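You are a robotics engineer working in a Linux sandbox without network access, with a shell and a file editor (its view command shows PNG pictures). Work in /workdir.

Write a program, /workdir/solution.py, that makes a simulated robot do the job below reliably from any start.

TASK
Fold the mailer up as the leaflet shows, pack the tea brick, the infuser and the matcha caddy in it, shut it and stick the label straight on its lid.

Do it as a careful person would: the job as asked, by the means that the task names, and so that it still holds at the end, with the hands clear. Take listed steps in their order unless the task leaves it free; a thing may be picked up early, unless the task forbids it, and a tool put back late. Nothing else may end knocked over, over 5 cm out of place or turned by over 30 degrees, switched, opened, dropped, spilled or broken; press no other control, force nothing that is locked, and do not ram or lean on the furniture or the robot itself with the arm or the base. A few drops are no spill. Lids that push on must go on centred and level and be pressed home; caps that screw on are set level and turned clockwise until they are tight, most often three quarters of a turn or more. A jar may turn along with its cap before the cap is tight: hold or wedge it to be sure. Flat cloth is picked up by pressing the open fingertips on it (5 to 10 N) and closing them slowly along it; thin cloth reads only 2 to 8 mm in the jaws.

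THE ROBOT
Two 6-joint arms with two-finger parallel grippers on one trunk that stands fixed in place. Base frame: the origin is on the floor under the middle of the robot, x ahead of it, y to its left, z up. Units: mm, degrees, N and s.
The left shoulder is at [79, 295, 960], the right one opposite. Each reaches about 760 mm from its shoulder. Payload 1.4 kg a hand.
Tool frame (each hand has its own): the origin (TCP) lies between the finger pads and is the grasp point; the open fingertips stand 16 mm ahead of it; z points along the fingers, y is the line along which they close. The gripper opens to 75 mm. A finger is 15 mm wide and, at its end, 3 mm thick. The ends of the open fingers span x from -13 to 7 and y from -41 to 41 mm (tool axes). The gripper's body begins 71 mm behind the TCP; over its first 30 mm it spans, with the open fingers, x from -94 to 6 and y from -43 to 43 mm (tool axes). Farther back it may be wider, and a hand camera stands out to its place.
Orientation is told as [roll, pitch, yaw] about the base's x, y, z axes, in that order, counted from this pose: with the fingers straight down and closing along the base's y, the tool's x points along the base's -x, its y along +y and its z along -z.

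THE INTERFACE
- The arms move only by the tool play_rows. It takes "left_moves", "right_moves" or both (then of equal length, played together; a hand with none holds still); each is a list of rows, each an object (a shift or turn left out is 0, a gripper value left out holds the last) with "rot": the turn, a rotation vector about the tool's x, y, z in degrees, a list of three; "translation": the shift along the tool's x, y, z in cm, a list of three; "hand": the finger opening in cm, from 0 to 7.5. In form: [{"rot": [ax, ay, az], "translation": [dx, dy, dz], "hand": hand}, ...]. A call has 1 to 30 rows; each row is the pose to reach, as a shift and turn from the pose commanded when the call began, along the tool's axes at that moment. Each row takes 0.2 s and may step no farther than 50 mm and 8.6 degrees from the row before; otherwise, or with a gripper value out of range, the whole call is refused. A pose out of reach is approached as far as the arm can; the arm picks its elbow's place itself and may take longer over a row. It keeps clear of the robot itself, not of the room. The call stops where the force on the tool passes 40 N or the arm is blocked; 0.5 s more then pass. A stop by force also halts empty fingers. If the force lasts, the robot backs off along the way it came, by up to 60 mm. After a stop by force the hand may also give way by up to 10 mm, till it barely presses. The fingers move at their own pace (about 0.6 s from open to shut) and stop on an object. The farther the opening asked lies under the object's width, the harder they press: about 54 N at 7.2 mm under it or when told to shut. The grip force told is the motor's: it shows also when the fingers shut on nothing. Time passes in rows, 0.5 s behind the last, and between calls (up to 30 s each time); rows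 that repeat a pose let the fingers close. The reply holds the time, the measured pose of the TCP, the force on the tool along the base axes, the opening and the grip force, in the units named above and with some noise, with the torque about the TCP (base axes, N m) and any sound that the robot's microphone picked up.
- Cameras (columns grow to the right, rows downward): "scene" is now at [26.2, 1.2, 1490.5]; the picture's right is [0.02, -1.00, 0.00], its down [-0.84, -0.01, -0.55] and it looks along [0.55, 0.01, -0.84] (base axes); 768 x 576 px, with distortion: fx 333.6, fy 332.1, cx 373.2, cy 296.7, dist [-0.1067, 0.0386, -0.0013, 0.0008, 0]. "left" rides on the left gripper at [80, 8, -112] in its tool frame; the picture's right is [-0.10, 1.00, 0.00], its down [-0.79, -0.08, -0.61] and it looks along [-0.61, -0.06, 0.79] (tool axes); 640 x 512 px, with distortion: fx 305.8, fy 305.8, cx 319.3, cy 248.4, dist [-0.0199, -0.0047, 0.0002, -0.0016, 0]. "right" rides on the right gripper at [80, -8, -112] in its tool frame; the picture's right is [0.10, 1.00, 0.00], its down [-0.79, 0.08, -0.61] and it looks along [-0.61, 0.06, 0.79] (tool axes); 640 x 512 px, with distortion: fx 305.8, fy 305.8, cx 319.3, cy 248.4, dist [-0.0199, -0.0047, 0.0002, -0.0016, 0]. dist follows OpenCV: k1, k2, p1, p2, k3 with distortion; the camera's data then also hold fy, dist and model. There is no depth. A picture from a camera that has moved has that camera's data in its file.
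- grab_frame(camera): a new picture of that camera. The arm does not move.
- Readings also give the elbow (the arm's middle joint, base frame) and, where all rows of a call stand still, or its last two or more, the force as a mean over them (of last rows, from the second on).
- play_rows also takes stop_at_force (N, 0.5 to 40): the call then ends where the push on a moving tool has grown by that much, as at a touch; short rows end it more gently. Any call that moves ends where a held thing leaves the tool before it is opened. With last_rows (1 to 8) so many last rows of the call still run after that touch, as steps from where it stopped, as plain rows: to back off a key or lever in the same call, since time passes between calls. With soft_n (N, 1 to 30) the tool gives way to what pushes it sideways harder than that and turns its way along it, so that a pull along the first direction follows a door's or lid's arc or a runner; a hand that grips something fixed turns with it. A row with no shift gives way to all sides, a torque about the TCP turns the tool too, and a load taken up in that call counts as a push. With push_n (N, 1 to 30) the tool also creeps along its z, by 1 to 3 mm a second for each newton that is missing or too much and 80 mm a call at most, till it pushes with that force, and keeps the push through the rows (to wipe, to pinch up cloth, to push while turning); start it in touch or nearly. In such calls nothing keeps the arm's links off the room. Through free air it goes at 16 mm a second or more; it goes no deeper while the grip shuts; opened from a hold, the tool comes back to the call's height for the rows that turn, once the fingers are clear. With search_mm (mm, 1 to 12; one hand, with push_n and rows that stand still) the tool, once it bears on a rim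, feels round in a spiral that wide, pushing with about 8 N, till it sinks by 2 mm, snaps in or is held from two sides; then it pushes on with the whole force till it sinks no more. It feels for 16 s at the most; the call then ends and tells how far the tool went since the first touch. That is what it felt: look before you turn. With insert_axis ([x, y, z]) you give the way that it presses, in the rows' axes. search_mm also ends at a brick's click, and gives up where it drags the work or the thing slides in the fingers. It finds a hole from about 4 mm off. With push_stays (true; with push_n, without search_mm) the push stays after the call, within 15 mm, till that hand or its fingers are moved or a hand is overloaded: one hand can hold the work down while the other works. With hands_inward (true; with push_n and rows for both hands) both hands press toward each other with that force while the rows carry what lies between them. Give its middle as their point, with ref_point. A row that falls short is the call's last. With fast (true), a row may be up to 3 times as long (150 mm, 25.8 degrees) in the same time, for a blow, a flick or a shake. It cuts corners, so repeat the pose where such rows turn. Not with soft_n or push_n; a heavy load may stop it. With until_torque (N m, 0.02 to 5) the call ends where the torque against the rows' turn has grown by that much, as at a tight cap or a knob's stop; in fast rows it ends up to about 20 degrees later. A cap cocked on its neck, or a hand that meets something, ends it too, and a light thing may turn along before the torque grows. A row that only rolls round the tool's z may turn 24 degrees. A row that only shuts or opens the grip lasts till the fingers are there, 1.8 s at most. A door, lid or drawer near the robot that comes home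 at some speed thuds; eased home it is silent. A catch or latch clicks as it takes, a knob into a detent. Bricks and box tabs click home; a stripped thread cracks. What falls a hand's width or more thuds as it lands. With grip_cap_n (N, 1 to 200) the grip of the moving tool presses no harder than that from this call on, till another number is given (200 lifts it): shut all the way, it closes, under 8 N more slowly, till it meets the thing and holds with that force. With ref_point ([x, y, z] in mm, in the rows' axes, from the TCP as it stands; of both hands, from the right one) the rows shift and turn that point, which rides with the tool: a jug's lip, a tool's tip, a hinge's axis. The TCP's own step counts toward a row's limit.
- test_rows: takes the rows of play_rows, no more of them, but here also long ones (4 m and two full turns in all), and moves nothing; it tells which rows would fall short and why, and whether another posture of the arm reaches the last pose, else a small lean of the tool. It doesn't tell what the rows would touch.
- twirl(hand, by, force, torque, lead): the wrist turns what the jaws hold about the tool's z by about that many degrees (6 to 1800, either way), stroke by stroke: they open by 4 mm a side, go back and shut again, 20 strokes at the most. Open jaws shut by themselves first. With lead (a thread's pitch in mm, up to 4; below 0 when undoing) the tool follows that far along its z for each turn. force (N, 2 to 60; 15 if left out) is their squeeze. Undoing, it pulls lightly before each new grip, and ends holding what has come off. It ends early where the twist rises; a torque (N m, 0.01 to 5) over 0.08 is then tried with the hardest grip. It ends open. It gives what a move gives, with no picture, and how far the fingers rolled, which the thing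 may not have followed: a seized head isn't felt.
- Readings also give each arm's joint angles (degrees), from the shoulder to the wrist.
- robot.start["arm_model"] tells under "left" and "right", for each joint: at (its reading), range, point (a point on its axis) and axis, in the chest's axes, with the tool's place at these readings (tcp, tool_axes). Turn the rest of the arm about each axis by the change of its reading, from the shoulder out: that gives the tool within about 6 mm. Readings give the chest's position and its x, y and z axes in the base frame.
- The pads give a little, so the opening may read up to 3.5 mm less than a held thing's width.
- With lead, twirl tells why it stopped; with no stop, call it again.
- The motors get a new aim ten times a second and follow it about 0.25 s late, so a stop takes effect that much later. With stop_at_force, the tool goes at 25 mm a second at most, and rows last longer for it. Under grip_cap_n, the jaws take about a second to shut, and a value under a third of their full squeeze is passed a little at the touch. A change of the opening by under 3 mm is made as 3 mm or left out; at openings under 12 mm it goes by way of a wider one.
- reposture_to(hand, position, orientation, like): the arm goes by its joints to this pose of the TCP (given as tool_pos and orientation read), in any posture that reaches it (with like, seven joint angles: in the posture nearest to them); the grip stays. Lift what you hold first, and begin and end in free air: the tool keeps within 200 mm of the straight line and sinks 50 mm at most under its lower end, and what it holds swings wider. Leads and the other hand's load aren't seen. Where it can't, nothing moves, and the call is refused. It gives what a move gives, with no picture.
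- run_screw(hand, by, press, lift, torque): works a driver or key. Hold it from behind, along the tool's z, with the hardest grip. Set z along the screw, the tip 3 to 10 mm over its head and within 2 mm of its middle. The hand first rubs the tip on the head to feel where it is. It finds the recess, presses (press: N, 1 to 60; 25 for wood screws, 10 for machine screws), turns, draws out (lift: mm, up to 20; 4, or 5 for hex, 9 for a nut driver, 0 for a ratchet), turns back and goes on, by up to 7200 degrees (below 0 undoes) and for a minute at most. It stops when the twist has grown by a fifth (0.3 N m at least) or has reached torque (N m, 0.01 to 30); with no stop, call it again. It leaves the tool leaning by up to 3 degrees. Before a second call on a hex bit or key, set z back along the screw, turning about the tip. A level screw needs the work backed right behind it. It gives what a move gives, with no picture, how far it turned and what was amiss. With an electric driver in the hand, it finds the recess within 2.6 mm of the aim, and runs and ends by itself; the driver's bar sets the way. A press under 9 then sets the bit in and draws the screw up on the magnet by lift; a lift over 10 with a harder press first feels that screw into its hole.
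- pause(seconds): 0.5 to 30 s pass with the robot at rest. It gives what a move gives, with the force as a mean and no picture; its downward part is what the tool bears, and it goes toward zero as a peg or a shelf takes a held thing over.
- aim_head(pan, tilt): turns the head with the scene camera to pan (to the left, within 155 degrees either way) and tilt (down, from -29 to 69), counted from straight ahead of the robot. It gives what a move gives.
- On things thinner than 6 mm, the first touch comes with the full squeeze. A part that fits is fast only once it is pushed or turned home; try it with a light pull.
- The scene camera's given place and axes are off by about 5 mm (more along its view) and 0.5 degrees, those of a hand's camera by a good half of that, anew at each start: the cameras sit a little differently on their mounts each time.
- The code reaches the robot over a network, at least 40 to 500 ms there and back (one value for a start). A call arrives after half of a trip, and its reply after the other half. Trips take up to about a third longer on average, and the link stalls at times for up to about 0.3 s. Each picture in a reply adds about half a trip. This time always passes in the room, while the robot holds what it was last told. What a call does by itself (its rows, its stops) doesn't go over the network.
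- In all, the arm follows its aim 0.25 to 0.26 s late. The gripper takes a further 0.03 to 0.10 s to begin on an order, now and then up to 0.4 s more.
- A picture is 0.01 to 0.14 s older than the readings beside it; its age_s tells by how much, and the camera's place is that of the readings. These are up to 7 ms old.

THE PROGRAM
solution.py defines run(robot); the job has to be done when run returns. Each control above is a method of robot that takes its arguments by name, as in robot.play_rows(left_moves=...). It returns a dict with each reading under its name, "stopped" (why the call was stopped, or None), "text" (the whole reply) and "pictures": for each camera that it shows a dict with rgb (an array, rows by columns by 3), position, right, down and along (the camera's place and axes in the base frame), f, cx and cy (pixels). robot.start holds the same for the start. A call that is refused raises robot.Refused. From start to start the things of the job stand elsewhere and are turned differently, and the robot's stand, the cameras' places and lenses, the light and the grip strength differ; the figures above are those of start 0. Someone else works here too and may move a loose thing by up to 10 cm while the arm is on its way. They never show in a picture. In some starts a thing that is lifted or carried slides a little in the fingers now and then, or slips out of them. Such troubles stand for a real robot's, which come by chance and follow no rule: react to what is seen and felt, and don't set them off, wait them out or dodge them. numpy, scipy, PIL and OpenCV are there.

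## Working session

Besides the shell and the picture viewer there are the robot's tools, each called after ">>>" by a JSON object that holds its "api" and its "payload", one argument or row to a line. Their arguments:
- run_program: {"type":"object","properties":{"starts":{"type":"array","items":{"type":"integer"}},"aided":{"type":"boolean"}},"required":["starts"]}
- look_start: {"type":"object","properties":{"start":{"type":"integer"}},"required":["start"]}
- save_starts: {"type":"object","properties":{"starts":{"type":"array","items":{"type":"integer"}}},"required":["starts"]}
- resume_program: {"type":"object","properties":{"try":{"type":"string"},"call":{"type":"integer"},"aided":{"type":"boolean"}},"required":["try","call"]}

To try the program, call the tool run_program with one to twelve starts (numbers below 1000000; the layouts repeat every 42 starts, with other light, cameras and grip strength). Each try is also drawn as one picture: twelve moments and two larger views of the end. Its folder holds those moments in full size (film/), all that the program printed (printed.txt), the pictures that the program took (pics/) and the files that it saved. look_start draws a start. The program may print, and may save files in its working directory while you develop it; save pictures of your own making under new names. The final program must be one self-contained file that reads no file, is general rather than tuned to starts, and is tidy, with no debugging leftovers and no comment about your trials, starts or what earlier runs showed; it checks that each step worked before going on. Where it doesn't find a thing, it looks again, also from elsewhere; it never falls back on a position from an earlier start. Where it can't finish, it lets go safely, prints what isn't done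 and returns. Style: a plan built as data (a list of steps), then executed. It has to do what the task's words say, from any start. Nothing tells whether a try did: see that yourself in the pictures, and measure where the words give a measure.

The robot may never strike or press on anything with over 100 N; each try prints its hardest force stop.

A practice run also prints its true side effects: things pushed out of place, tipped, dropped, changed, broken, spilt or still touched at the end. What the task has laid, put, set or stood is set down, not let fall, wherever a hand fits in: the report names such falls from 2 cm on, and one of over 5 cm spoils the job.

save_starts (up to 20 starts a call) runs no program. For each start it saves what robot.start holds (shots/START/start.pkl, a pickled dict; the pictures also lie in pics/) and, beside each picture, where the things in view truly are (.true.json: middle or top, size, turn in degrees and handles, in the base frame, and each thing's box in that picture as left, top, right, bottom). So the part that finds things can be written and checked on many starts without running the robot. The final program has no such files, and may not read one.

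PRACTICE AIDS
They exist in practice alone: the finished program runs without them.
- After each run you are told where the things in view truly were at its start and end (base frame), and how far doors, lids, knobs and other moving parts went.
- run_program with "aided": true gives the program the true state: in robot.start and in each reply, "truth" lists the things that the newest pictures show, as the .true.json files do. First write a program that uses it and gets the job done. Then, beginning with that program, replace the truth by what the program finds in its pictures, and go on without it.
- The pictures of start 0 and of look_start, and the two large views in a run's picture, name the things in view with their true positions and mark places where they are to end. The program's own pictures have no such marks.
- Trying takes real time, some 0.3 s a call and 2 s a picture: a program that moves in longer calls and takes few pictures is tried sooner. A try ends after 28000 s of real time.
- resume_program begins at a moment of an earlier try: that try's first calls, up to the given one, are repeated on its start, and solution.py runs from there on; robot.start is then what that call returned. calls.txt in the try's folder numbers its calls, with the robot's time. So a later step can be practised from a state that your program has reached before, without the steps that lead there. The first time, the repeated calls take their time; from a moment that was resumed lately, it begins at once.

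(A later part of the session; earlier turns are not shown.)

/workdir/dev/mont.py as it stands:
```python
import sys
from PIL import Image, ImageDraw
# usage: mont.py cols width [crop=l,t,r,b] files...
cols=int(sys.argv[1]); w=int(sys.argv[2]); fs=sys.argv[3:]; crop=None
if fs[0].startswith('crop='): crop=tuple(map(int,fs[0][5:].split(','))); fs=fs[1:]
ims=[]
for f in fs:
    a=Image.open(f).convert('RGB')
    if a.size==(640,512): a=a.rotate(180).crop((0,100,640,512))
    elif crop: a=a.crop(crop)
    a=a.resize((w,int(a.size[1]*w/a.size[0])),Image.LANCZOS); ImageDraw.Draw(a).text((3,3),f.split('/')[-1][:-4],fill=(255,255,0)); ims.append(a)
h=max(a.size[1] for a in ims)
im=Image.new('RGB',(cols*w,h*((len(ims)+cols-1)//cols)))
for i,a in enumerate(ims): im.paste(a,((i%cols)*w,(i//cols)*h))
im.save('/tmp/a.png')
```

```bash
cd /workdir && cat src/h_pack.py
```

```text
# ---------------------------------------------------------------- packing

# name: width in the jaws, spin and roll of the hand over the mailer, and the fingertips' way down into it
GOODS = {"tea brick": (46, 0, 11, [(0, -30, 78), (0, -38, 20), (0, -51, 16), (0, -51, 11)]),
         "infuser": (44, 83, 2, [(-9, 12, 80), (-12, 9, 18), (-15, -1, 14), (-15, -1, 10)]),
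         "matcha caddy": (55, 90, -15, [(6, 44, 82), (14, 47, 46), (19, 47, 22), (20, 39, 19), (20, 39, 14.5)])}


def lean_lid_back(job):
    def lid(angle, **more):
        return to(carry(panel_pose("lid", {"back": 89, "lid": angle}), (190, 55, CARD + 2)), lean(-45, 20, 0), **more)

    clamp(job, "left", 33)
    carry_to(job, "left", job.between_things(25, 190, 195), 0)
    job.expected = {"lid": -18}
    job.move("right", [lid(25, grip=0), lid(0), lid(-43, push=(1.5, 0, -1), speed=80), At(rows=10), lid(-10, push=0), lid(20)])
    unclamp(job, "left")


def is_packed(job, name):
    job.inspect()
    place, score = seek_thing(job.rig.look("scene"), name, job.box @ frame(CARD * Z), 70)
    return score > 0.4 and (np.abs(carry(inverse(job.box), place[:3, 3])) < (38, 68, 9)).all()


def pack(job, name):
    width, spin, roll, way = GOODS[name]
    arm, place = job.hands["left"], job.find("left", name)
    grasp = max((place @ frame(axes=turn(Z * heading)) @ to((0, 0, 7), lean(-25, 0, 0)).pose
                 for heading in range(0, 360, 180 if THINGS[name][2] else 10)), key=lambda pose: arm.room(At(pose)))
    job.rig.move({"left": [At(frame(50 * Z) @ grasp), At(grasp, speed=80)]})
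    job.rig.move({"left": [At(grip=width - 9)]})
    require(abs(arm.opening - width + 1.5) < 4, f"the {name} is not in the fingers")
    job.taken["left"] = grasp
    job.rig.move({"left": [At(frame(36 * Z) @ grasp, speed=80)]})
    job.sight(["right"])
    axes = turn(-Z * spin) @ turn(-X * roll) @ lean(-25, 0, 0)
    beside = turn(Z * spin / 4) @ axes
    job.move("left", [to((-15, 150, 50), beside), to((-15, 145, 82), beside), to(way[0], axes)])
    require(arm.opening > width - 5.5, f"the {name} has slipped out")
    job.move("left", [to(point, axes) for point in way[1:]], speed=60)
    require(gap(arm.pose, arm.goal)[2] < 10, f"the {name} does not go down to the floor")
    job.move("left", [At(grip=width + 6)])
    del job.taken["left"]
    job.move("left", [job.shifted("left", (-5, 8, 70), speed=80), job.shifted("left", (-20, 100, 100))])


# ---------------------------------------------------------------- shutting the lid


def crease_flap(job, hand, name, point, slant, bent, eased):
    """Takes a flap of the lid by its edge and leads lid and flap to two pairs of angles in turn."""
    def held(lid, angle, out=0):
        return by_edge(panel_pose(name, {"back": 89, "lid": lid, name: angle}), point, slant, out)

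    flap = name.replace("left", hand)
    job.folds.setdefault(flap, 0)
    clamp(job, OTHER[hand], 33)
    job.sight([hand])
    first, job.expected = (job.folds["lid"], job.folds[flap]), {"lid": -14, flap: eased[1]}
    near = held(*first)
    near.pose[:3, :3] = held(first[0], max(first[1], 12)).pose[:3, :3]
    job.move(hand, [At(near.pose @ frame(-60 * Z), 45, speed=220), near, At(grip=0, rows=5)])
    require(job.hands[hand].opening > 0.5, f"the {flap} is not in the fingers")
    for start, end, rows in ((first, bent, 15), (bent, eased, 1)):
        job.move(hand, [held(*angles) for angles in np.linspace(start, end, 5)[1:]] + [At(rows=rows)], speed=90)
    job.move(hand, [At(grip=30)])
    job.move(hand, [held(*eased, 60)])


def fold_wing(job, hand):
    """Bends a wing halfway, then squeezes it against the lid so that it stays square to it."""
    def astride(v, behind, ahead, **more):
        middle = panel_pose("lid", {"back": 89, "lid": -14}) @ frame((ahead - behind) / 2 * Z)
        return by_edge(middle, (172, v), 35, grip=ahead + behind, **more)

    crease_flap(job, hand, "left wing", (183, 113), 33, (-28, 112), (-14, 60))
    job.expected[f"{hand} wing"] = 94
    job.move(hand, [astride(135, 20, 29, speed=150), astride(105, 20, 29, speed=150), astride(76, 18, 29), astride(60, 7, 24),
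                    astride(50, 7, 15), astride(47, 7, 6.5), At(rows=25)], speed=50)
    job.move(hand, [astride(50, 12, 55, rows=4)])
    job.move(hand, [astride(135, 12, 55)])
    unclamp(job, OTHER[hand])


def fold_tuck(job):
    crease_flap(job, "left", "tuck", (245, 42), 49, (-45, 110), (-5, 58))
    unclamp(job, "right")


def wings_in(job):
    """Presses on the tuck flap beside its crease, slowly, since a quick or level push would shove the mailer away."""
    def ridge(lid, **more):
        return to(carry(panel_pose("tuck", {**job.folds, "lid": lid}), (229, 0, 0)), lean(-3, 35, 0), **more)

    lid, job.expected = job.folds["lid"], {"lid": 42}
    job.move("left", [At(frame((0, v, 20)) @ ridge(lid).pose, 0, speed=220) for v in (130, 0)] + [ridge(lid)], speed=60)
    job.move("left", [ridge(angle, push=-1.5 * Z) for angle in np.linspace(lid, 72, 6)[1:]] + [At(rows=15)], speed=15)
    job.move("left", [ridge(45, push=0), ridge(25), At(frame((0, 130, 10)) @ ridge(25).pose)])


def tuck_in(job):
    """With the right fingers planted behind the mailer, bends the tuck flap under and leads it behind the front wall."""
    def flap(lid, tuck, off=0, **more):
        def point(lid, tuck):
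            return carry(panel_pose("tuck", {"back": 90, "lid": lid, "tuck": tuck}), (247, -32, -1 - off))

        levers = np.degrees([point(lid + 1, tuck), point(lid, tuck + 1)] - point(lid, tuck))
        force = np.linalg.pinv(levers) @ (4 * (lid - 25), 2.4 * (tuck - 60))
        return to(point(lid, tuck), lean(-35, 25, 90), -20, grip=40, push=0 if off else force, **more)

    def behind(*point, **more):
        return to(point, lean(-1, 48, 0), 31, **more)

    arm, now, job.expected = job.hands["left"], (job.folds["lid"] - 3, job.folds["tuck"]), {"lid": 72, "tuck": 100}
    job.move("right", [behind(85, 150, 90, grip=62, speed=220), behind(74, 33, 20), behind(63, 28, 0, speed=30), At(push=-12 * Z),
                       At(push=(-2.5, 0, -12))])
    job.move("left", [flap(*now, off=50, speed=220), flap(*now, off=2)], speed=40)
    for further in (job.local("right", job.hands["right"].pose)[0, 3] - 61, 3, 3):
        job.box = job.box @ frame(further * X)
        job.move("left", [flap(48, 98), flap(53, 113)], speed=40)
        job.move("left", [flap(62, 114)], speed=40)
        job.move("left", [flap(74, 107)], speed=40)
        if gap(arm.pose, arm.goal)[2] < 10:
            job.move("left", [At(push=0, rows=2)])
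            job.move("left", [At(grip=53)])
            job.move("left", [job.shifted("left", (-25, 15, 35))])
            break
    else:
        job.move("left", [flap(53, 105), flap(*now), flap(*now, off=50)], speed=40)
    job.move("right", [At(push=0, rows=3), behind(74, 33, 20), behind(85, 150, 90)])


def press_lid(job):
    if job.folds["lid"] < 58:
        tuck_in(job)
    above, job.expected = lean(-10, 25, 90), {"lid": 90, "tuck": 90}
    job.move("left", [to((-30, 0, 140), above, grip=0), to((-22, 0, 90), above), to((-30, 0, 57), above, push=-3 * Z, speed=40),
                      At(push=-8 * Z), At(rows=20)])
    job.move("left", [At(push=0, rows=2), to((-42, 30, 110), above)])
```

View /workdir/runs/107_start26/film.png

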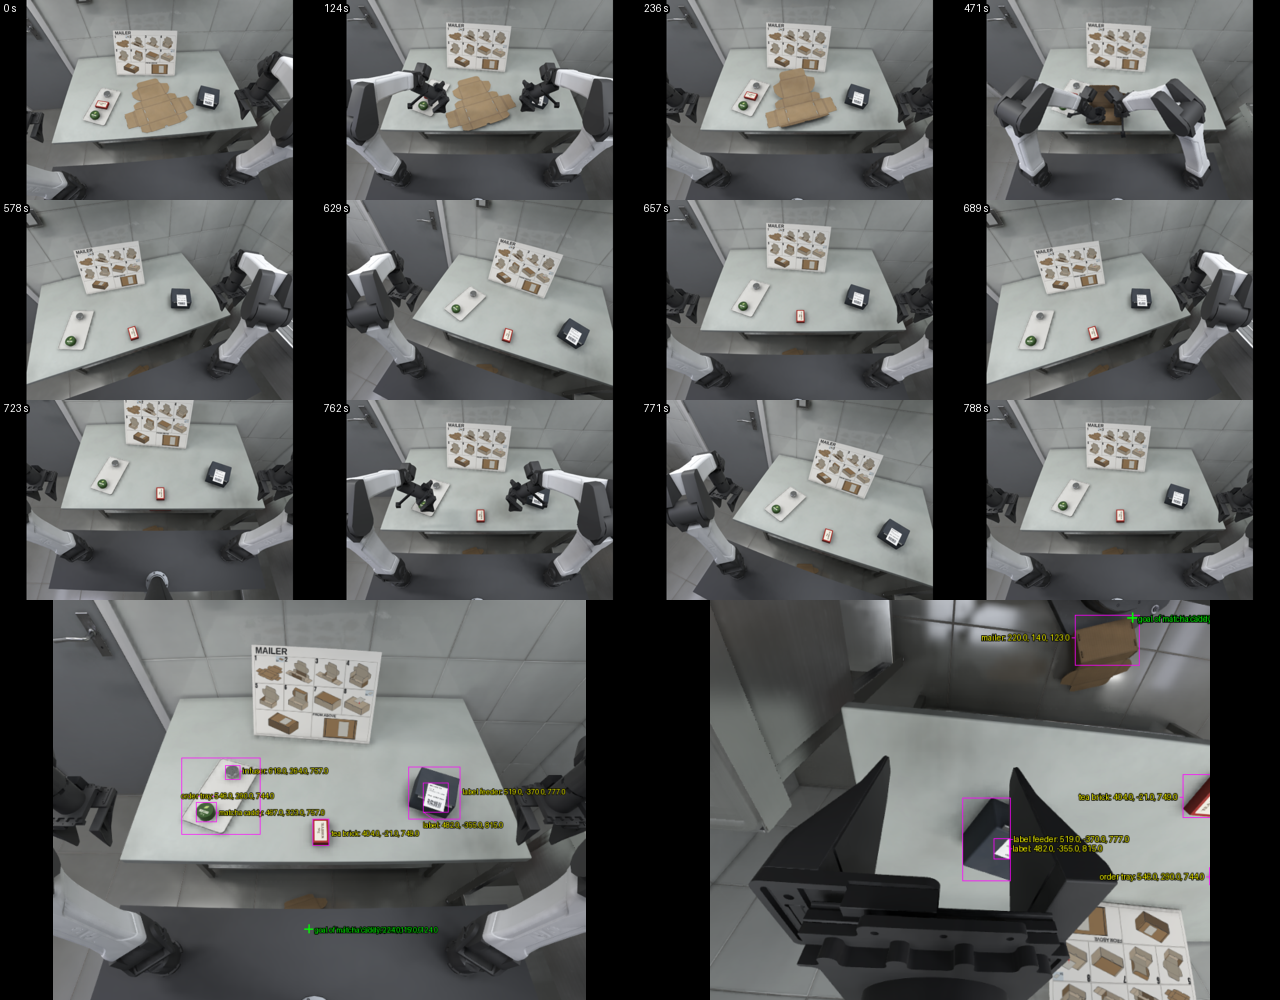

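```bash
cd /workdir && cat runs/107_start26/printed.txt; ls runs/107_start26/pics | grep png | tr '\n' ' '; echo; awk 'NR>=150 && NR<=330' runs/107_start26/calls.txt | cut -c1-110 | grep -n -i -E "grab|stop" | tail -40
```

```text
Trouble trying to fold the front wall up: stopped in row 2 (right hand): the force on the tool passed its limit at 40 N (the readings are from after the stop); the commanded pose is now the measured one
Trouble trying to pack the tea brick: the mailer is not in sight
Trouble trying to pack the tea brick: the tea brick is not in sight
Trouble trying to pack the tea brick: the mailer is not in sight
Trouble trying to pack the tea brick: the tea brick is not in sight
Trouble trying to pack the tea brick: the mailer is not in sight
Trouble trying to pack the tea brick: the tea brick is not in sight
Trouble trying to pack the tea brick: the mailer is not in sight
Trouble trying to pack the tea brick: the tea brick is not in sight
Trouble trying to pack the tea brick: the mailer is not in sight
Not done: pack the tea brick; pack the infuser; pack the matcha caddy; fold the right wing; fold the left wing; fold the tuck flap; lead the wings inside the walls; lead the tuck flap behind the front wall; press the lid home; stick the label on
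000_left.png 000_right.png 000_scene.png 003_scene.png 004_left.png 005_right.png 007_scene.png 009_scene.png 011_scene.png 013_scene.png 019_scene.png 020_scene.png 022_left.png 025_left.png 027_left.png 030_left.png 032_left.png 035_left.png 037_left.png 040_left.png 042_scene.png 045_right.png 047_right.png 050_right.png 052_right.png 055_right.png 057_right.png 060_right.png 062_right.png 065_scene.png 077_scene.png 078_left.png 079_right.png 082_scene.png 083_left.png 093_scene.png 094_left.png 095_right.png 100_scene.png 101_scene.png 125_scene.png 126_left.png 127_right.png 132_scene.png 133_scene.png 156_scene.png 157_left.png 158_right.png 175_scene.png 176_left.png 177_right.png 181_scene.png 182_left.png 191_scene.png 192_left.png 206_scene.png 207_left.png 208_right.png 212_scene.png 213_right.png 222_scene.png 223_right.png 237_scene.png 238_left.png 239_right.png 243_scene.png 244_right.png 248_scene.png 249_left.png 250_right.png 252_left.png 256_scene.png 257_right.png 263_scene.png 264_left.png 265_right.png 267_scene.png 269_scene.png 272_scene.png 275_scene.png 284_left.png 286_scene.png 288_scene.png 291_scene.png 294_scene.png 303_scene.png 304_left.png 305_right.png 307_scene.png 309_scene.png 312_scene.png 315_scene.png 324_left.png 326_scene.png 328_scene.png 331_scene.png 334_scene.png 343_scene.png 344_left.png 345_right.png 347_scene.png 349_scene.png 352_scene.png 355_scene.png 364_left.png 366_scene.png 368_scene.png 371_scene.png 374_scene.png 383_scene.png 384_left.png 385_right.png 387_scene.png 389_scene.png 392_scene.png 395_scene.png 404_left.png 406_scene.png 408_scene.png 411_scene.png 414_scene.png 423_scene.png 424_left.png 425_right.png 427_scene.png 429_scene.png 432_scene.png 435_scene.png 
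58:207 483.8 s grab_frame
62:211 494.5 s grab_frame
63:212 495.1 s grab_frame
67:216 509.6 s grab_frame
68:217 510.2 s grab_frame
69:218 510.8 s grab_frame
71:220 515.9 s grab_frame
75:224 523.9 s grab_frame
76:225 524.5 s grab_frame
82:231 540.0 s grab_frame
83:232 540.6 s grab_frame
84:233 541.2 s grab_frame
86:235 545.6 s grab_frame
88:237 547.9 s grab_frame
91:240 551.8 s grab_frame
94:243 555.5 s grab_frame
103:252 568.6 s grab_frame
105:254 571.9 s grab_frame
107:256 574.3 s grab_frame
110:259 578.2 s grab_frame
113:262 582.0 s grab_frame
122:271 595.7 s grab_frame
123:272 596.3 s grab_frame
124:273 596.9 s grab_frame
126:275 601.3 s grab_frame
128:277 603.5 s grab_frame
131:280 607.3 s grab_frame
134:283 611.0 s grab_frame
143:292 623.8 s grab_frame
145:294 626.8 s grab_frame
147:296 629.2 s grab_frame
150:299 633.4 s grab_frame
153:302 637.2 s grab_frame
162:311 651.2 s grab_frame
163:312 651.9 s grab_frame
164:313 652.4 s grab_frame
166:315 657.0 s grab_frame
168:317 659.3 s grab_frame
171:320 663.2 s grab_frame
174:323 667.2 s grab_frame
```

```bash
cd /workdir && cat src/c_rig.py
```

```text
# ---------------------------------------------------------------- moving the hands


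class Trouble(Exception):
    """A step did not work."""


def require(condition, complaint):
    if not condition:
        raise Trouble(complaint)


JOINT_STIFFNESS = vec(80, 80, 80, 10, 10, 10)
JOINT_LAG = vec(0.25, 0.85, 0.55, 0.45, 0.45, 0.35)
FINGER_ENDS = np.array([(5, 39.7, 0), (5, -39.7, 0)])
JOINT_PLAY = vec(0.11, 0.02, 0, 0, 0, 0.05)
# An arm's errors: joint offsets, sag of joints 2 to 5, pose of the arm's foot, pose of the camera.
ERROR_MEAN = np.r_[0, 0.2, 0.6, 0.5, 0, 0, 0.05, 0.03, 0.33, 0.85, 5, 0, -2.5, 0.15, -1.25, 0, 0, 0, 0, -0.25, 0, 0]
ERROR_SPREAD = np.r_[0.7, 0.8, 0.8, 3, 2, 2, 0.015, 0.03, 0.1, 0.15, 14, 10, 3, 0.25, 0.35, 0.05, [2.5] * 3, [0.3] * 3]


class Hand:
    """One arm: what was commanded, what is read, and where its fingertips truly are."""

    def __init__(self, name, reply):
        self.name = name
        self.error = ERROR_MEAN.copy()
        self.misfits = []
        self.mount = None
        self.take(reply)
        self.grip = min(self.opening, 75)
        self.start_from_reading()

    def take(self, reply):
        axes = Rotation.from_euler("xyz", reply[self.name + "_orientation"], degrees=True).as_matrix() @ FINGERS_DOWN
        self.reading = frame(vec(*reply[self.name + "_tool_pos"]) + TIP * axes[:, 2], axes)
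        self.angles = arm_angles(self.name, self.reading)
        self.opening = reply[self.name + "_opening"]
        self.force = vec(*reply[self.name + "_ft_force"])

    def start_from_reading(self):
        self.command, self.aim = self.reading, self.angles
        self.way, self.push = np.zeros(6), np.zeros(3)

    @staticmethod
    def joint_error(q, error):
        pitch = q[1] + q[2] + q[3] - 90
        wrist = cos(pitch) * (1.1 + 0.53 * cos(q[4]))
        elbow = wrist + 5.43 * sin(q[1] + q[2] - ELBOW_CRANK)
        weights = vec(elbow + 8.4 * sin(q[1]), elbow, wrist, -0.53 * sin(q[4]) * sin(pitch))
        return error[:6] + np.r_[0, error[6:10] * weights, 0]

    def foot_error(self, error):
        foot = frame(vec(60, 300 * SIDE[self.name], 920))
        return foot @ nudge(error[10:16]) @ inverse(foot)

    def true_pose(self, q, error=None):
        error = self.error if error is None else error
        return self.foot_error(error) @ arm_chain(self.name, q + self.joint_error(q, error))[0]

    def angles_for(self, pose):
        wanted = arm_angles(self.name, inverse(self.foot_error(self.error)) @ pose)
        q = wanted
        for _ in range(2):
            q = wanted - self.joint_error(q, self.error)
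        return q

    def room(self, *waypoints):
        """How many degrees the joints stay within their limits."""
        q = np.array([self.angles_for(at.pose) for at in waypoints])
        return min((q - JOINT_LOW).min(), (JOINT_HIGH - q).min())

    @property
    def settled(self):
        return self.angles - JOINT_PLAY * self.way

    @property
    def pose(self):
        return self.true_pose(self.settled)

    @property
    def goal(self):
        return self.true_pose(self.aim)

    def camera_at(self, q):
        return self.true_pose(q) @ self.mount @ nudge(self.error[16:])

    def follow(self, rows):
        """For each row: the joint angles, the way each joint last turned, the pose to command, grip and push."""
        aim, way, command = self.aim, self.way, self.command
        for at in rows:
            q = self.angles_for(at.pose)
            if (q < JOINT_LOW - 3).any() or (q > JOINT_HIGH + 3).any():
                raise Trouble(f"the {self.name} hand cannot reach {at.pose[:3, 3].round()}")
            aim, way = q, np.clip(way + (q - aim) / 0.15, -1, 1)
            levers = arm_levers(self.name, q)
            strain = np.degrees(levers.T @ at.push / JOINT_STIFFNESS)
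            strain /= max(1, np.abs(strain).max() / 13.5, np.linalg.norm(levers @ np.radians(strain)) / 0.135)
            led = arm_chain(self.name, np.clip(q + JOINT_LAG * way + strain, JOINT_LOW, JOINT_HIGH - 1))[0]
            size = (np.linalg.norm(gap(led, command).reshape(2, 3), axis=1) / (47, 8.5)).max()
            command = led if size <= 1 else between(command, led, 1 / size)
            yield aim, way, command, at.grip, at.push

    def calibrate(self, sightings, picture, tips):
        """Fits the arm's errors to sightings (joint angles, camera pose, its covariance)."""
        floor = np.diag(np.repeat([0.4, 0.08], 3)**2)
        weights = [np.linalg.cholesky(np.linalg.inv(2 * scatter + floor)).T for _, _, scatter in sightings]

        def misfit(x):
            error = ERROR_MEAN + x * ERROR_SPREAD
            mount = self.mount @ nudge(error[16:])
            poses = [weight @ gap(inverse(camera) @ self.true_pose(q, error) @ mount, np.eye(4))
                     for weight, (q, camera, _) in zip(weights, sightings)]
            ends = picture.placed(mount).project(FINGER_ENDS)
            return np.r_[np.ravel(poses), np.ravel(ends[ends[:, 0].argsort()] - tips) / 0.6, x]

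        first = least_squares(misfit, np.zeros(len(ERROR_MEAN)))
        result = least_squares(misfit, first.x, loss="soft_l1", f_scale=2)
        self.error = ERROR_MEAN + result.x * ERROR_SPREAD
        self.misfits = np.linalg.norm(result.fun[:6 * len(sightings)].reshape(-1, 6), axis=1)


def between(start, end, share):
    step = gap(end, start) * share
    return frame(start[:3, 3] + step[:3], turn(step[3:]) @ start[:3, :3])


class At:
    """A waypoint: fingertip pose, finger opening and the force to exert. What is left out stays as it was."""

    def __init__(self, pose=None, grip=None, push=None, speed=None, rows=1):
        self.pose, self.grip, self.speed, self.rows = pose, grip, speed, rows
        self.push = None if push is None else np.zeros(3) + push

    def after(self, last):
        fields = zip((self.pose, self.grip, self.push), (last.pose, last.grip, last.push))
        return At(*(old if new is None else new for new, old in fields), self.speed, self.rows)

    def rows_from(self, last, speed):
        shift, twist = np.linalg.norm(gap(self.pose, last.pose).reshape(2, 3), axis=1)
        change = np.linalg.norm(self.push - last.push)
        return int(np.ceil(max(shift / (0.2 * (self.speed or speed)), twist / 7, change / 4, self.rows)))

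    def toward(self, end, share):
        return At(between(self.pose, end.pose, share), end.grip, self.push + share * (end.push - self.push))


class Rig:
    """Moves the fingertips along true poses, leading each joint by what its friction holds back."""

    def __init__(self, robot):
        self.robot = robot
        self.hands = {name: Hand(name, robot.start) for name in HANDS}
        self.head = None
        self.heard = ""
        self.tints = {}
        self.head_error = np.eye(4)

    def take(self, reply):
        self.heard += reply["text"]
        for hand in self.hands.values():
            hand.take(reply)
        return reply

    def move(self, paths, speed=150, **options):
        """Paths list waypoints for each hand; the hands go through them in step."""
        rows = {name: [] for name in paths}
        now = {name: At(self.hands[name].goal, self.hands[name].grip, self.hands[name].push) for name in paths}
        for index in range(max(map(len, paths.values()))):
            then = {name: (path[index] if index < len(path) else At()).after(now[name]) for name, path in paths.items()}
            count = max(then[name].rows_from(now[name], speed) for name in paths)
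            for name in paths:
                rows[name] += [now[name].toward(then[name], (k + 1) / count) for k in range(count)]
            now = then
        done, shortfalls = 0, 0
        while done < len(rows[name]):
            played, short = self.play({name: some[done:done + 30] for name, some in rows.items()}, options)
            done, shortfalls = done + played, shortfalls + short
            if shortfalls > 2:
                raise Trouble("a pose is out of reach")

    def play(self, rows, options):
        """Returns how many rows were played, and whether the last of them fell short."""
        states = {name: list(self.hands[name].follow(some)) for name, some in rows.items()}
        moves = {}
        for name, some in states.items():
            origin = inverse(self.hands[name].command @ frame(-TIP * Z))
            steps = [(origin @ command @ frame(-TIP * Z), grip) for _, _, command, grip, _ in some]
            moves[name + "_moves"] = [{"translation": (step[:3, 3] / 10).tolist(), "rot": rotvec(step[:3, :3]).tolist(),
                                       "hand": float(min(grip, 75)) / 10} for step, grip in steps]
        reply = self.take(self.robot.play_rows(**moves, **options))
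        short = {name: int(row) for name, row in re.findall(r"(left|right) hand out of reach.*?rows? (\d+)", reply["text"])}
        played = min(short.values(), default=len(some))
        for name, some in states.items():
            hand = self.hands[name]
            hand.aim, hand.way, hand.command, hand.grip, hand.push = some[played - 1]
        for name, hand in self.hands.items():
            if reply["stopped"] or name in short:
                hand.start_from_reading()
                with contextlib.suppress(self.robot.Refused):
                    self.swing(name, hand.goal)
        if reply["stopped"]:
            raise Trouble(reply["stopped"])
        return played, bool(short)

    def swing(self, name, pose):
        """Goes through free air by the joints. That also tells the commanded pose anew."""
        hand = self.hands[name]
        q = hand.angles_for(pose)
        way = np.clip(hand.way + (q - hand.aim) / 0.15, -1, 1)
        command = arm_chain(name, q + JOINT_LAG * way)[0]
        euler = Rotation.from_matrix(command[:3, :3] @ FINGERS_DOWN).as_euler("xyz", degrees=True)
        self.take(self.robot.reposture_to(hand=name, position=carry(command, -TIP * Z).tolist(), orientation=euler.tolist(),
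                                          like=np.insert(q, 2, 0).tolist()))
        hand.aim, hand.way, hand.command, hand.push = q, way, command, np.zeros(3)

    def turn_head(self, pan, tilt):
        if self.head != (pan, tilt):
            self.take(self.robot.aim_head(pan=pan, tilt=tilt))
            self.head = pan, tilt

    def look(self, camera):
        picture = Picture(self.robot.grab_frame(camera=camera)["pictures"][camera])
        if camera in HANDS:
            hand = self.hands[camera]
            if hand.mount is None:
                hand.mount = inverse(hand.reading) @ picture.pose
            picture.pose = hand.camera_at(hand.settled)
        else:
            picture.pose = picture.pose @ self.head_error
        if camera not in self.tints:
            self.tints[camera] = table_tint(picture)
        picture.rgb /= self.tints[camera]
        return picture
```

```bash
cd /workdir && P=runs/107_start26/pics; python3 dev/mont.py 3 1500 $P/206_scene.png $P/237_scene.png $P/243_scene.png $P/248_scene.png $P/256_scene.png $P/257_right.png $P/249_left.png $P/250_right.png $P/263_scene.png
```

```text
(no output)
```

View /tmp/a.png

```text
read_image /tmp/a.png failed: ret.returncode=1, ret.stderr=b'convert: the picture is 4500x3375 pixels; each side may be at most 4096\n'
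```

```bash
cd /workdir && cat dev/mont.py; P=runs/107_start26/pics; python3 dev/mont.py 3 520 $P/206_scene.png $P/237_scene.png $P/243_scene.png $P/248_scene.png $P/256_scene.png $P/257_right.png $P/249_left.png $P/250_right.png $P/263_scene.png
```

```text
import sys
from PIL import Image, ImageDraw
# usage: mont.py cols width [crop=l,t,r,b] files...
cols=int(sys.argv[1]); w=int(sys.argv[2]); fs=sys.argv[3:]; crop=None
if fs[0].startswith('crop='): crop=tuple(map(int,fs[0][5:].split(','))); fs=fs[1:]
ims=[]
for f in fs:
    a=Image.open(f).convert('RGB')
    if a.size==(640,512): a=a.rotate(180).crop((0,100,640,512))
    elif crop: a=a.crop(crop)
    a=a.resize((w,int(a.size[1]*w/a.size[0])),Image.LANCZOS); ImageDraw.Draw(a).text((3,3),f.split('/')[-1][:-4],fill=(255,255,0)); ims.append(a)
h=max(a.size[1] for a in ims)
im=Image.new('RGB',(cols*w,h*((len(ims)+cols-1)//cols)))
for i,a in enumerate(ims): im.paste(a,((i%cols)*w,(i//cols)*h))
im.save('/tmp/a.png')
```

View /tmp/a.png

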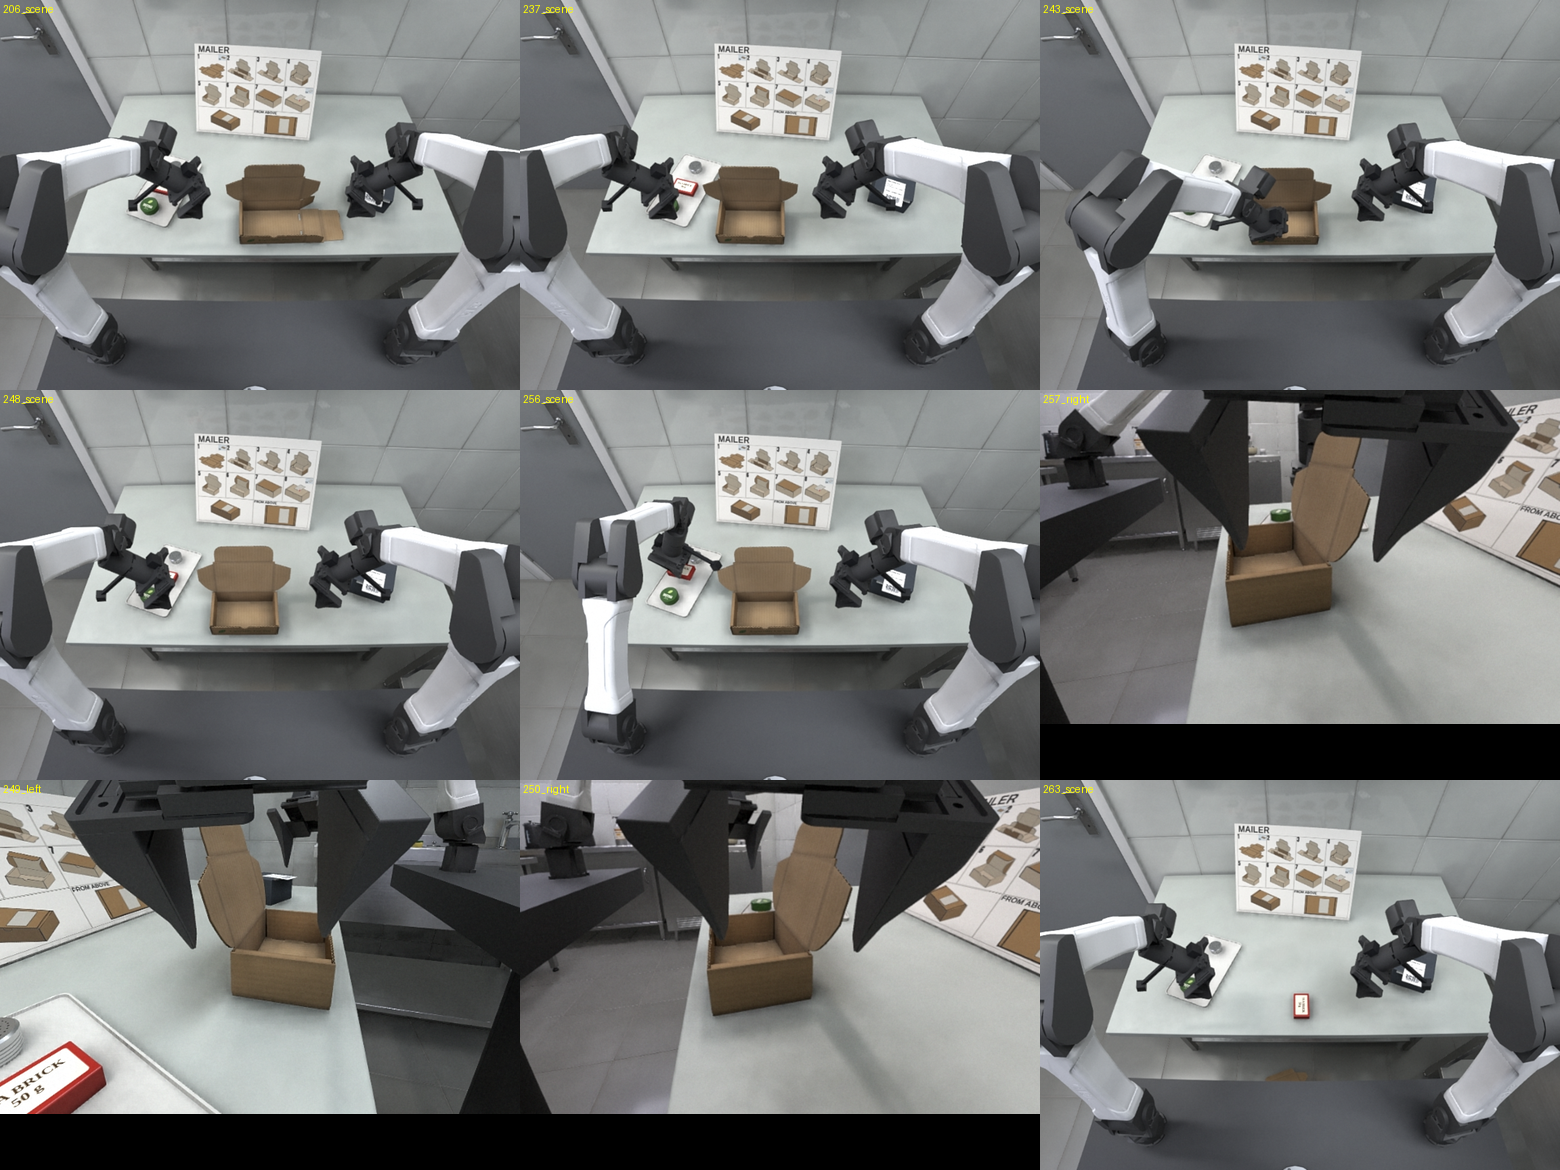

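```bash
cd /workdir && ls shots | tr '\n' ' '; cat runs/107_start31/printed.txt; ls runs/107_start31/pics | grep png | tail -40 | tr '\n' ' '; echo; cat src/bc_things.py | head -60; cat src/z_plan.py
```

```text
0 1 10 11 12 127 128 13 130 134 136 14 141 15 16 17 18 19 2 3 4 43 44 46 5 50 52 57 6 7 8 85 86 88 9 92 94 99 Not done: lead the tuck flap behind the front wall; press the lid home; stick the label on
254_left.png 258_scene.png 259_right.png 265_scene.png 266_left.png 267_right.png 268_scene.png 271_scene.png 272_right.png 286_scene.png 287_left.png 288_right.png 291_scene.png 292_left.png 306_scene.png 307_left.png 308_right.png 311_scene.png 312_left.png 320_scene.png 321_left.png 322_right.png 329_scene.png 330_left.png 331_right.png 342_scene.png 343_left.png 344_right.png 355_scene.png 356_left.png 357_right.png 368_scene.png 369_left.png 370_right.png 381_scene.png 382_left.png 383_right.png 394_scene.png 395_left.png 396_right.png 


# ---------------------------------------------------------------- seeing the other things

TRAY_FLOOR, FEEDER_TOP = 746.0, 815.0


def block(length, width, height):
    return np.array([(a * length / 2, b * width / 2, z) for a in (-1, 1) for b in (-1, 1) for z in (0, height)])


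def drum(width, height):
    return np.array([(cos(a) * width / 2, sin(a) * width / 2, z) for a in range(0, 360, 15) for z in (0, height)])


def disc(width):
    return cv2.getStructuringElement(cv2.MORPH_ELLIPSE, (2 * int(width / 2) + 1,) * 2)


def closed(image, width):
    return cv2.morphologyEx(np.float32(image), cv2.MORPH_CLOSE, disc(width))


def filled(mask, width):
    """Joins the parts of a mask that lie near each other, and fills each group's hull."""
    mask = np.uint8(closed(mask, width))
    for contour in cv2.findContours(mask, cv2.RETR_EXTERNAL, cv2.CHAIN_APPROX_SIMPLE)[0]:
        cv2.fillConvexPoly(mask, cv2.convexHull(contour), 1)
    return mask


def votes(mask, rgb):
    """+1 on the thing, -1 on what is light beside it, 0 where something dark may hide it."""
    return np.where(mask, 1, np.where(rgb[..., 0] > 0.45 * np.percentile(rgb[..., 0], 90), -1, 0))


def card_votes(rgb, step):
    return votes(card_colours(rgb)[2], rgb)


def red_votes(rgb, step):
    red, green, blue = cv2.split(rgb)
    return votes(filled((red > 1.2 * green + 8) & (green - blue < 0.2 * (red - blue)), 20 / step), rgb)


def green_votes(rgb, step):
    red, green, blue = cv2.split(rgb)
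    return votes(filled((green > 1.08 * red + 2) & (green > 1.15 * blue + 4), 10 / step), rgb)


def steel_votes(rgb, step):
    """Steel is what is grey, yet no part of the wide, evenly lit table or tray."""
    light = rgb.mean(2)
    black = ndimage.binary_opening(light < 0.3 * np.percentile(light, 90), disc(14 / step))
    grey = ~black & (np.ptp(rgb, axis=2) < 0.2 * light + 5)
    patches, _ = ndimage.label(grey & (light > 0.88 * ndimage.grey_closing(light, int(55 / step))))
    ground = (patches > 0) & (np.bincount(patches.ravel())[patches] * step**2 > 3000)
    others = (red_votes(rgb, step) > 0) | (green_votes(rgb, step) > 0)
    return np.where(black, 0, 2 * closed(grey & ~ground & ~others, 8 / step) - 1)



# ---------------------------------------------------------------- the plan


def folded(least):
    """A check: each of these creases is seen to stand at its angle or beyond."""
    def check(job, *_):
        job.inspect()
        return all(job.folds.get(name, 0) / angle >= 1 for name, angle in least.items())

    return check


# Each step: what it is for, what does it, what tells that it is done, and the details given to both.
PLAN = [
    ("find the things", survey, is_surveyed),
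    ("slide the blank within reach", bring_in_reach, is_in_reach),
    *((f"calibrate the {hand} arm", calibrate, is_calibrated, hand) for hand in HANDS),
    ("prise the front wall off the table", prise_front, folded({"front": 15})),
    ("lift the lid off the table", lift_lid, folded({"back": 30})),
    ("fold the front wall up", crease_front, folded({"front": 60})),
    ("fold the back wall up", crease_back, folded({"back": 87})),
    *((f"roll the {hand} wall over its ears", fold_side, is_locked, hand) for hand in HANDS),
    ("lean the lid back", lean_lid_back, folded({"lid": -10})),
    *((f"pack the {name}", pack, is_packed, name) for name in GOODS),
    *((f"fold the {hand} wing", fold_wing, folded({f"{hand} wing": 83}), hand) for hand in HANDS[::-1]),
    ("fold the tuck flap", fold_tuck, folded({"tuck": 48})),
    ("lead the wings inside the walls", wings_in, folded({"lid": 27, "left wing": 78, "right wing": 78})),
    ("lead the tuck flap behind the front wall", tuck_in, folded({"lid": 62})),
    ("press the lid home", press_lid, folded({"lid": 87})),
    ("stick the label on", stick_label, is_labelled),
]
ATTEMPTS = 5


def carry_out(job, title, action, check, *details):
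    """Tries a step till its check passes, backing off after each trouble. Tells whether it worked."""
    def guarded(function):
        try:
            return function(job, *details)
        except troubles as trouble:
            print(f"Trouble trying to {title}: {trouble}")
        for _ in range(ATTEMPTS):
            with contextlib.suppress(*troubles):
                return job.withdraw()

    troubles = Trouble, job.rig.robot.Refused, ValueError
    for _ in range(ATTEMPTS):
        guarded(action)
        if guarded(check):
            return True
    return False


def run(robot):
    job = Job(Rig(robot))
    left_over = list(itertools.dropwhile(lambda step: carry_out(job, *step), PLAN))
    if left_over:
        print("Not done:", "; ".join(title for title, *_ in left_over))
    else:
        print("The mailer is packed, shut and labelled.")
```

```bash
cd /workdir && cat src/g_sides.py | head -60; cat src/ab_card.py; sed -n 60,132p src/aa_geom.py
```

```text
# ---------------------------------------------------------------- rolling the side walls


def clamp(job, hand, z=22):
    """Pinches the front wall, sets it upright and presses it on the table."""
    def wall(angle, v, z, spin=90, **more):
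        return At(panel_pose("front", {"front": angle - 90}) @ to((-55.5, v, z), lean(0, 30, spin)).pose, **more)

    angle = np.clip(job.folds["front"], 68, 86)
    job.move(hand, [wall(angle - 8, 120, 110, 75, grip=45, speed=220), wall(angle, 55, 75), wall(angle, 35, z, speed=80),
                    At(grip=0, rows=5)])
    require(job.hands[hand].opening > 0.5, "the front wall is not in the fingers")
    job.move(hand, [wall(89, 35, z, push=-12 * Z, rows=5)])
    job.folds["front"] = 89


def unclamp(job, hand):
    job.move(hand, [At(push=0, rows=4), At(grip=40, rows=3), job.shifted(hand, (0, 25, 60)), job.shifted(hand, (-20, 70, 100))])


def carry_to(job, hand, y, yaw):
    """Slides the mailer by its clamped front wall."""
    target, here = on_table(max(402, job.room["front"] + 70), y, yaw), job.hands[hand].goal
    there = target @ inverse(job.box) @ here
    watch = job.placed(OTHER[hand], WATCH, target)
    job.rig.move({hand: [At(push=0), At(frame(9 * Z) @ here), At(frame(9 * Z) @ there), At(there, rows=2), At(push=-12 * Z)],
                  OTHER[hand]: [At(), At(), watch]}, speed=80)
    job.box = target
    job.sight([OTHER[hand]])


def crease_back_ear(job, hand):
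    def arc(angle, radius, z, axes, force=1.3, **more):
        return to((55.5 - radius * sin(angle), 90 + radius * cos(angle), z), lean(*axes),
                  push=force * vec(-cos(angle), -sin(angle), 0), **more)

    job.move(hand, [arc(-10, 110, 80, (-5, 48, 0), 0, grip=0, speed=220), arc(-37, 75, 30, (-5, 48, 0), 0, speed=150),
                    arc(-58, 51, 18, (-5, 48, 0), 0), arc(-30, 38, 18, (-8, 50, 0)), arc(0, 37, 18, (-22, 54, -2)),
                    arc(30, 38, 17, (-36, 48, -12)), arc(60, 39, 16, (-43, 42, -16)), arc(90, 40, 14, (-48, 24, -12)),
                    arc(120, 40, 12, (-49, 11, -5)), arc(143, 39, 10, (-52, 5, -6)), At(rows=20)], speed=60)
    job.move(hand, [arc(110, 42, 14, (-49, 12, -5), 0), arc(95, 62, 30, (-46, 20, -5), 0),
                    arc(85, 75, 80, (-38, 25, 10), 0)], speed=80)


def crease_front_ear(job, hand):
    def arc(angle, radius, z, back, opening, force=1.3, **more):
        return to((radius * sin(angle) - 55.5, 90 + radius * cos(angle), z), lean(back, 40, 90), opening / 2, grip=opening,
                  push=force * vec(cos(angle), -sin(angle), 0), **more)

    job.move(hand, [arc(-45, 55, 80, -12, 20, 0, speed=150), arc(-55, 46, 20, -12, 20, 0, speed=150), arc(0, 38, 20, -12, 30),
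                    arc(45, 38, 20, -10, 55), arc(85, 38, 20, -6, 55), arc(120, 38, 22, -3, 48),
                    arc(135, 38, 22, 0, 36)], speed=60)
    job.move(hand, [to((-46.5, 57, 22), lean(0, 40, 90), grip=21, push=0, rows=3), At(rows=20)])
    job.move(hand, [to((-40, 57, 24), lean(0, 40, 90), grip=45), to((-45, 70, 80), lean(-10, 35, 90))], speed=80)


def roll_side(job, hand):
    """Gets a finger under the side flap, rolls it over the ears and squeezes it till its tabs click into their slots."""


# ---------------------------------------------------------------- the mailer
# Its frame: u toward the lid, v to the left, z up from the table, origin under the middle of the base.


def both_sides(half):
    return half + [(u, -v) for u, v in half[::-1] if v]


def panel_table():
    """name: (parent, a point on the crease, the way out from the crease, outline), all on the flat blank."""
    table = {
        "base": (None, (-55.5, 0), (1, 0), both_sides([(-55.5, 93.3), (55.5, 93.3)])),
        "front": ("base", (-55.5, 0), (-1, 0),
                  both_sides([(-99.5, 0), (-101, 5.5), (-105, 9.3), (-110, 11), (-110, 90), (-55.5, 90)])),
        "back": ("base", (55.5, 0), (1, 0), both_sides([(55.5, 90), (110.4, 90)])),
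        "lid": ("back", (110.4, 0), (1, 0), both_sides([(110.4, 82.6), (218, 82.6)])),
        "tuck": ("lid", (218, 0), (1, 0),
                 both_sides([(218, 77), (245, 77), (253.4, 75.3), (260.6, 70.6), (265.3, 63.4), (267, 55)]))}
    for side, s in SIDE.items():
        ear = [(59, 90), (59, 136), (62.5, 140), (92.7, 140), (106.5, 116.5), (108, 90)]
        for name, parent, crease, outline in (
                ("front ear", "front", 90, [(-u, v) for u, v in ear[::-1]]),
                ("back ear", "back", 90, ear),
                ("outer", "base", 93.3, [(-56.7, 93.3), (-56.7, 148.3), (56.7, 148.3), (56.7, 93.3)]),
                ("top", side + " outer", 148.3, [(-53.3, 148.3), (-53, 155.1), (53, 155.1), (53.3, 148.3)]),
                ("inner", side + " top", 155.1, [(-53, 155.1), (-50.5, 207), (50.5, 207), (53, 155.1)]),
                ("wing", "lid", 82.6, [(113.3, 82.6), (115, 91), (120, 99.5), (126, 106.3), (133, 111.7),
                                       (145, 119.5), (158.5, 127), (195, 127), (210, 82.6)])):
            table[f"{side} {name}"] = (parent, (0, s * crease), (0, s), [(u, s * v) for u, v in outline[::s]])
    return table


PANELS = panel_table()


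def crease_pose(name, angle):
    _, crease, way, _ = PANELS[name]
    pivot = vec(*crease, CARD / 2)
    axes = turn(vec(way[1], -way[0], 0) * angle)
    return frame(pivot - axes @ pivot, axes)


def panel_pose(name, folds):
    """Carries points of the flat blank to where the folds (name: degrees) put that panel."""
    return panel_pose(PANELS[name][0], folds) @ crease_pose(name, folds.get(name, 0)) if name else np.eye(4)
        pose[:3, :3] = axes
    return pose


def on_table(x, y, yaw):
    return frame((x, y, TABLE), turn(Z * yaw))


def nudge(six):
    """The pose of a shift (mm) and a rotation vector (degrees)."""
    return frame(six[:3], turn(six[3:6]))


def inverse(pose):
    return frame(-pose[:3, :3].T @ pose[:3, 3], pose[:3, :3].T)


def carry(pose, points):
    return np.asarray(points, float) @ pose[:3, :3].T + pose[:3, 3]


def gap(pose, other):
    """Shift and turn that lead from the other pose to this one."""
    return np.r_[pose[:3, 3] - other[:3, 3], rotvec(pose[:3, :3] @ other[:3, :3].T)]


# ---------------------------------------------------------------- the arms

UPPER_ARM, FOREARM, ELBOW_CRANK, WRIST_LINK = 264.0, 252.24, 13.76, 74.0
WRIST_TO_TIP = vec(44.0, 0.0, 166.3 + TIP)
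JOINT_LOW = vec(-140, -88, 22, -88, -88, -118)
JOINT_HIGH = vec(140, 118, 175, 88, 88, 118)


def arm_chain(hand, q):
    """Fingertip pose and the places of shoulder, elbow and wrist joints at the angles q."""
    swing = turn(Z * q[0])
    pitch = q[1] + q[2] - 90 + q[3]
    shoulder = vec(60, 300 * SIDE[hand], 960) + 20 * swing[:, 0]
    elbow = shoulder + UPPER_ARM * swing @ vec(sin(q[1]), 0, cos(q[1]))
    lean = q[1] + q[2] - ELBOW_CRANK
    cuff = elbow + FOREARM * swing @ vec(sin(lean), 0, cos(lean))
    link = swing @ turn(Y * pitch)
    wrist = cuff + WRIST_LINK * link[:, 0]
    axes = link @ turn(Z * q[4]) @ turn(Y * 90) @ turn(Z * q[5])
    return frame(wrist + axes @ WRIST_TO_TIP, axes), [shoulder, elbow, cuff, wrist, wrist + 60 * link[:, 2]]


def arm_levers(hand, q):
    """How the fingertips move with each joint, in metres per radian."""
    pose, (shoulder, elbow, cuff, wrist, motor) = arm_chain(hand, q)
    across = turn(Z * q[0])[:, 1]
    axes = [Z, across, across, across, unit(motor - wrist), pose[:3, 2]]
    pivots = [vec(60, 300 * SIDE[hand], 0), shoulder, elbow, cuff, wrist, wrist]
    return np.cross(axes, pose[:3, 3] - pivots).T / 1000


def arm_angles(hand, pose):
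    """The joint angles that put the fingertips at the pose."""
    axes = pose[:3, :3]
    wrist = pose[:3, 3] - axes @ WRIST_TO_TIP - vec(60, 300 * SIDE[hand], 960)
    swing = atan(wrist[1], wrist[0])
    local = turn(-Z * swing) @ axes
    pitch = atan(-local[2, 2], local[0, 2])
    splay = atan(local[1, 2], np.hypot(local[0, 2], local[2, 2]))
    rest = (turn(Y * pitch) @ turn(Z * splay) @ turn(Y * 90)).T @ local
    out = np.hypot(wrist[0], wrist[1]) - 20 - WRIST_LINK * cos(pitch)
    up = wrist[2] + WRIST_LINK * sin(pitch)
    cosine = (out**2 + up**2 - UPPER_ARM**2 - FOREARM**2) / (2 * UPPER_ARM * FOREARM)
    bend = np.degrees(np.arccos(np.clip(cosine, -1, 1))) - 200 * max(cosine - 1, 0)
    lift = 90 - atan(up, out) - atan(FOREARM * sin(bend), UPPER_ARM + FOREARM * cos(bend))
    elbow = bend + ELBOW_CRANK
    return vec(swing, lift, elbow, pitch - lift - elbow + 90, splay, atan(rest[1, 0], rest[0, 0]))
```

```bash
cd /workdir && P=runs/107_start31/pics; python3 dev/mont.py 3 500 crop=230,170,530,390 $P/320_scene.png $P/321_left.png $P/322_right.png $P/329_scene.png $P/330_left.png $P/331_right.png $P/342_scene.png $P/343_left.png $P/344_right.png $P/394_scene.png $P/395_left.png $P/396_right.png
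```

```text
(no output)
```

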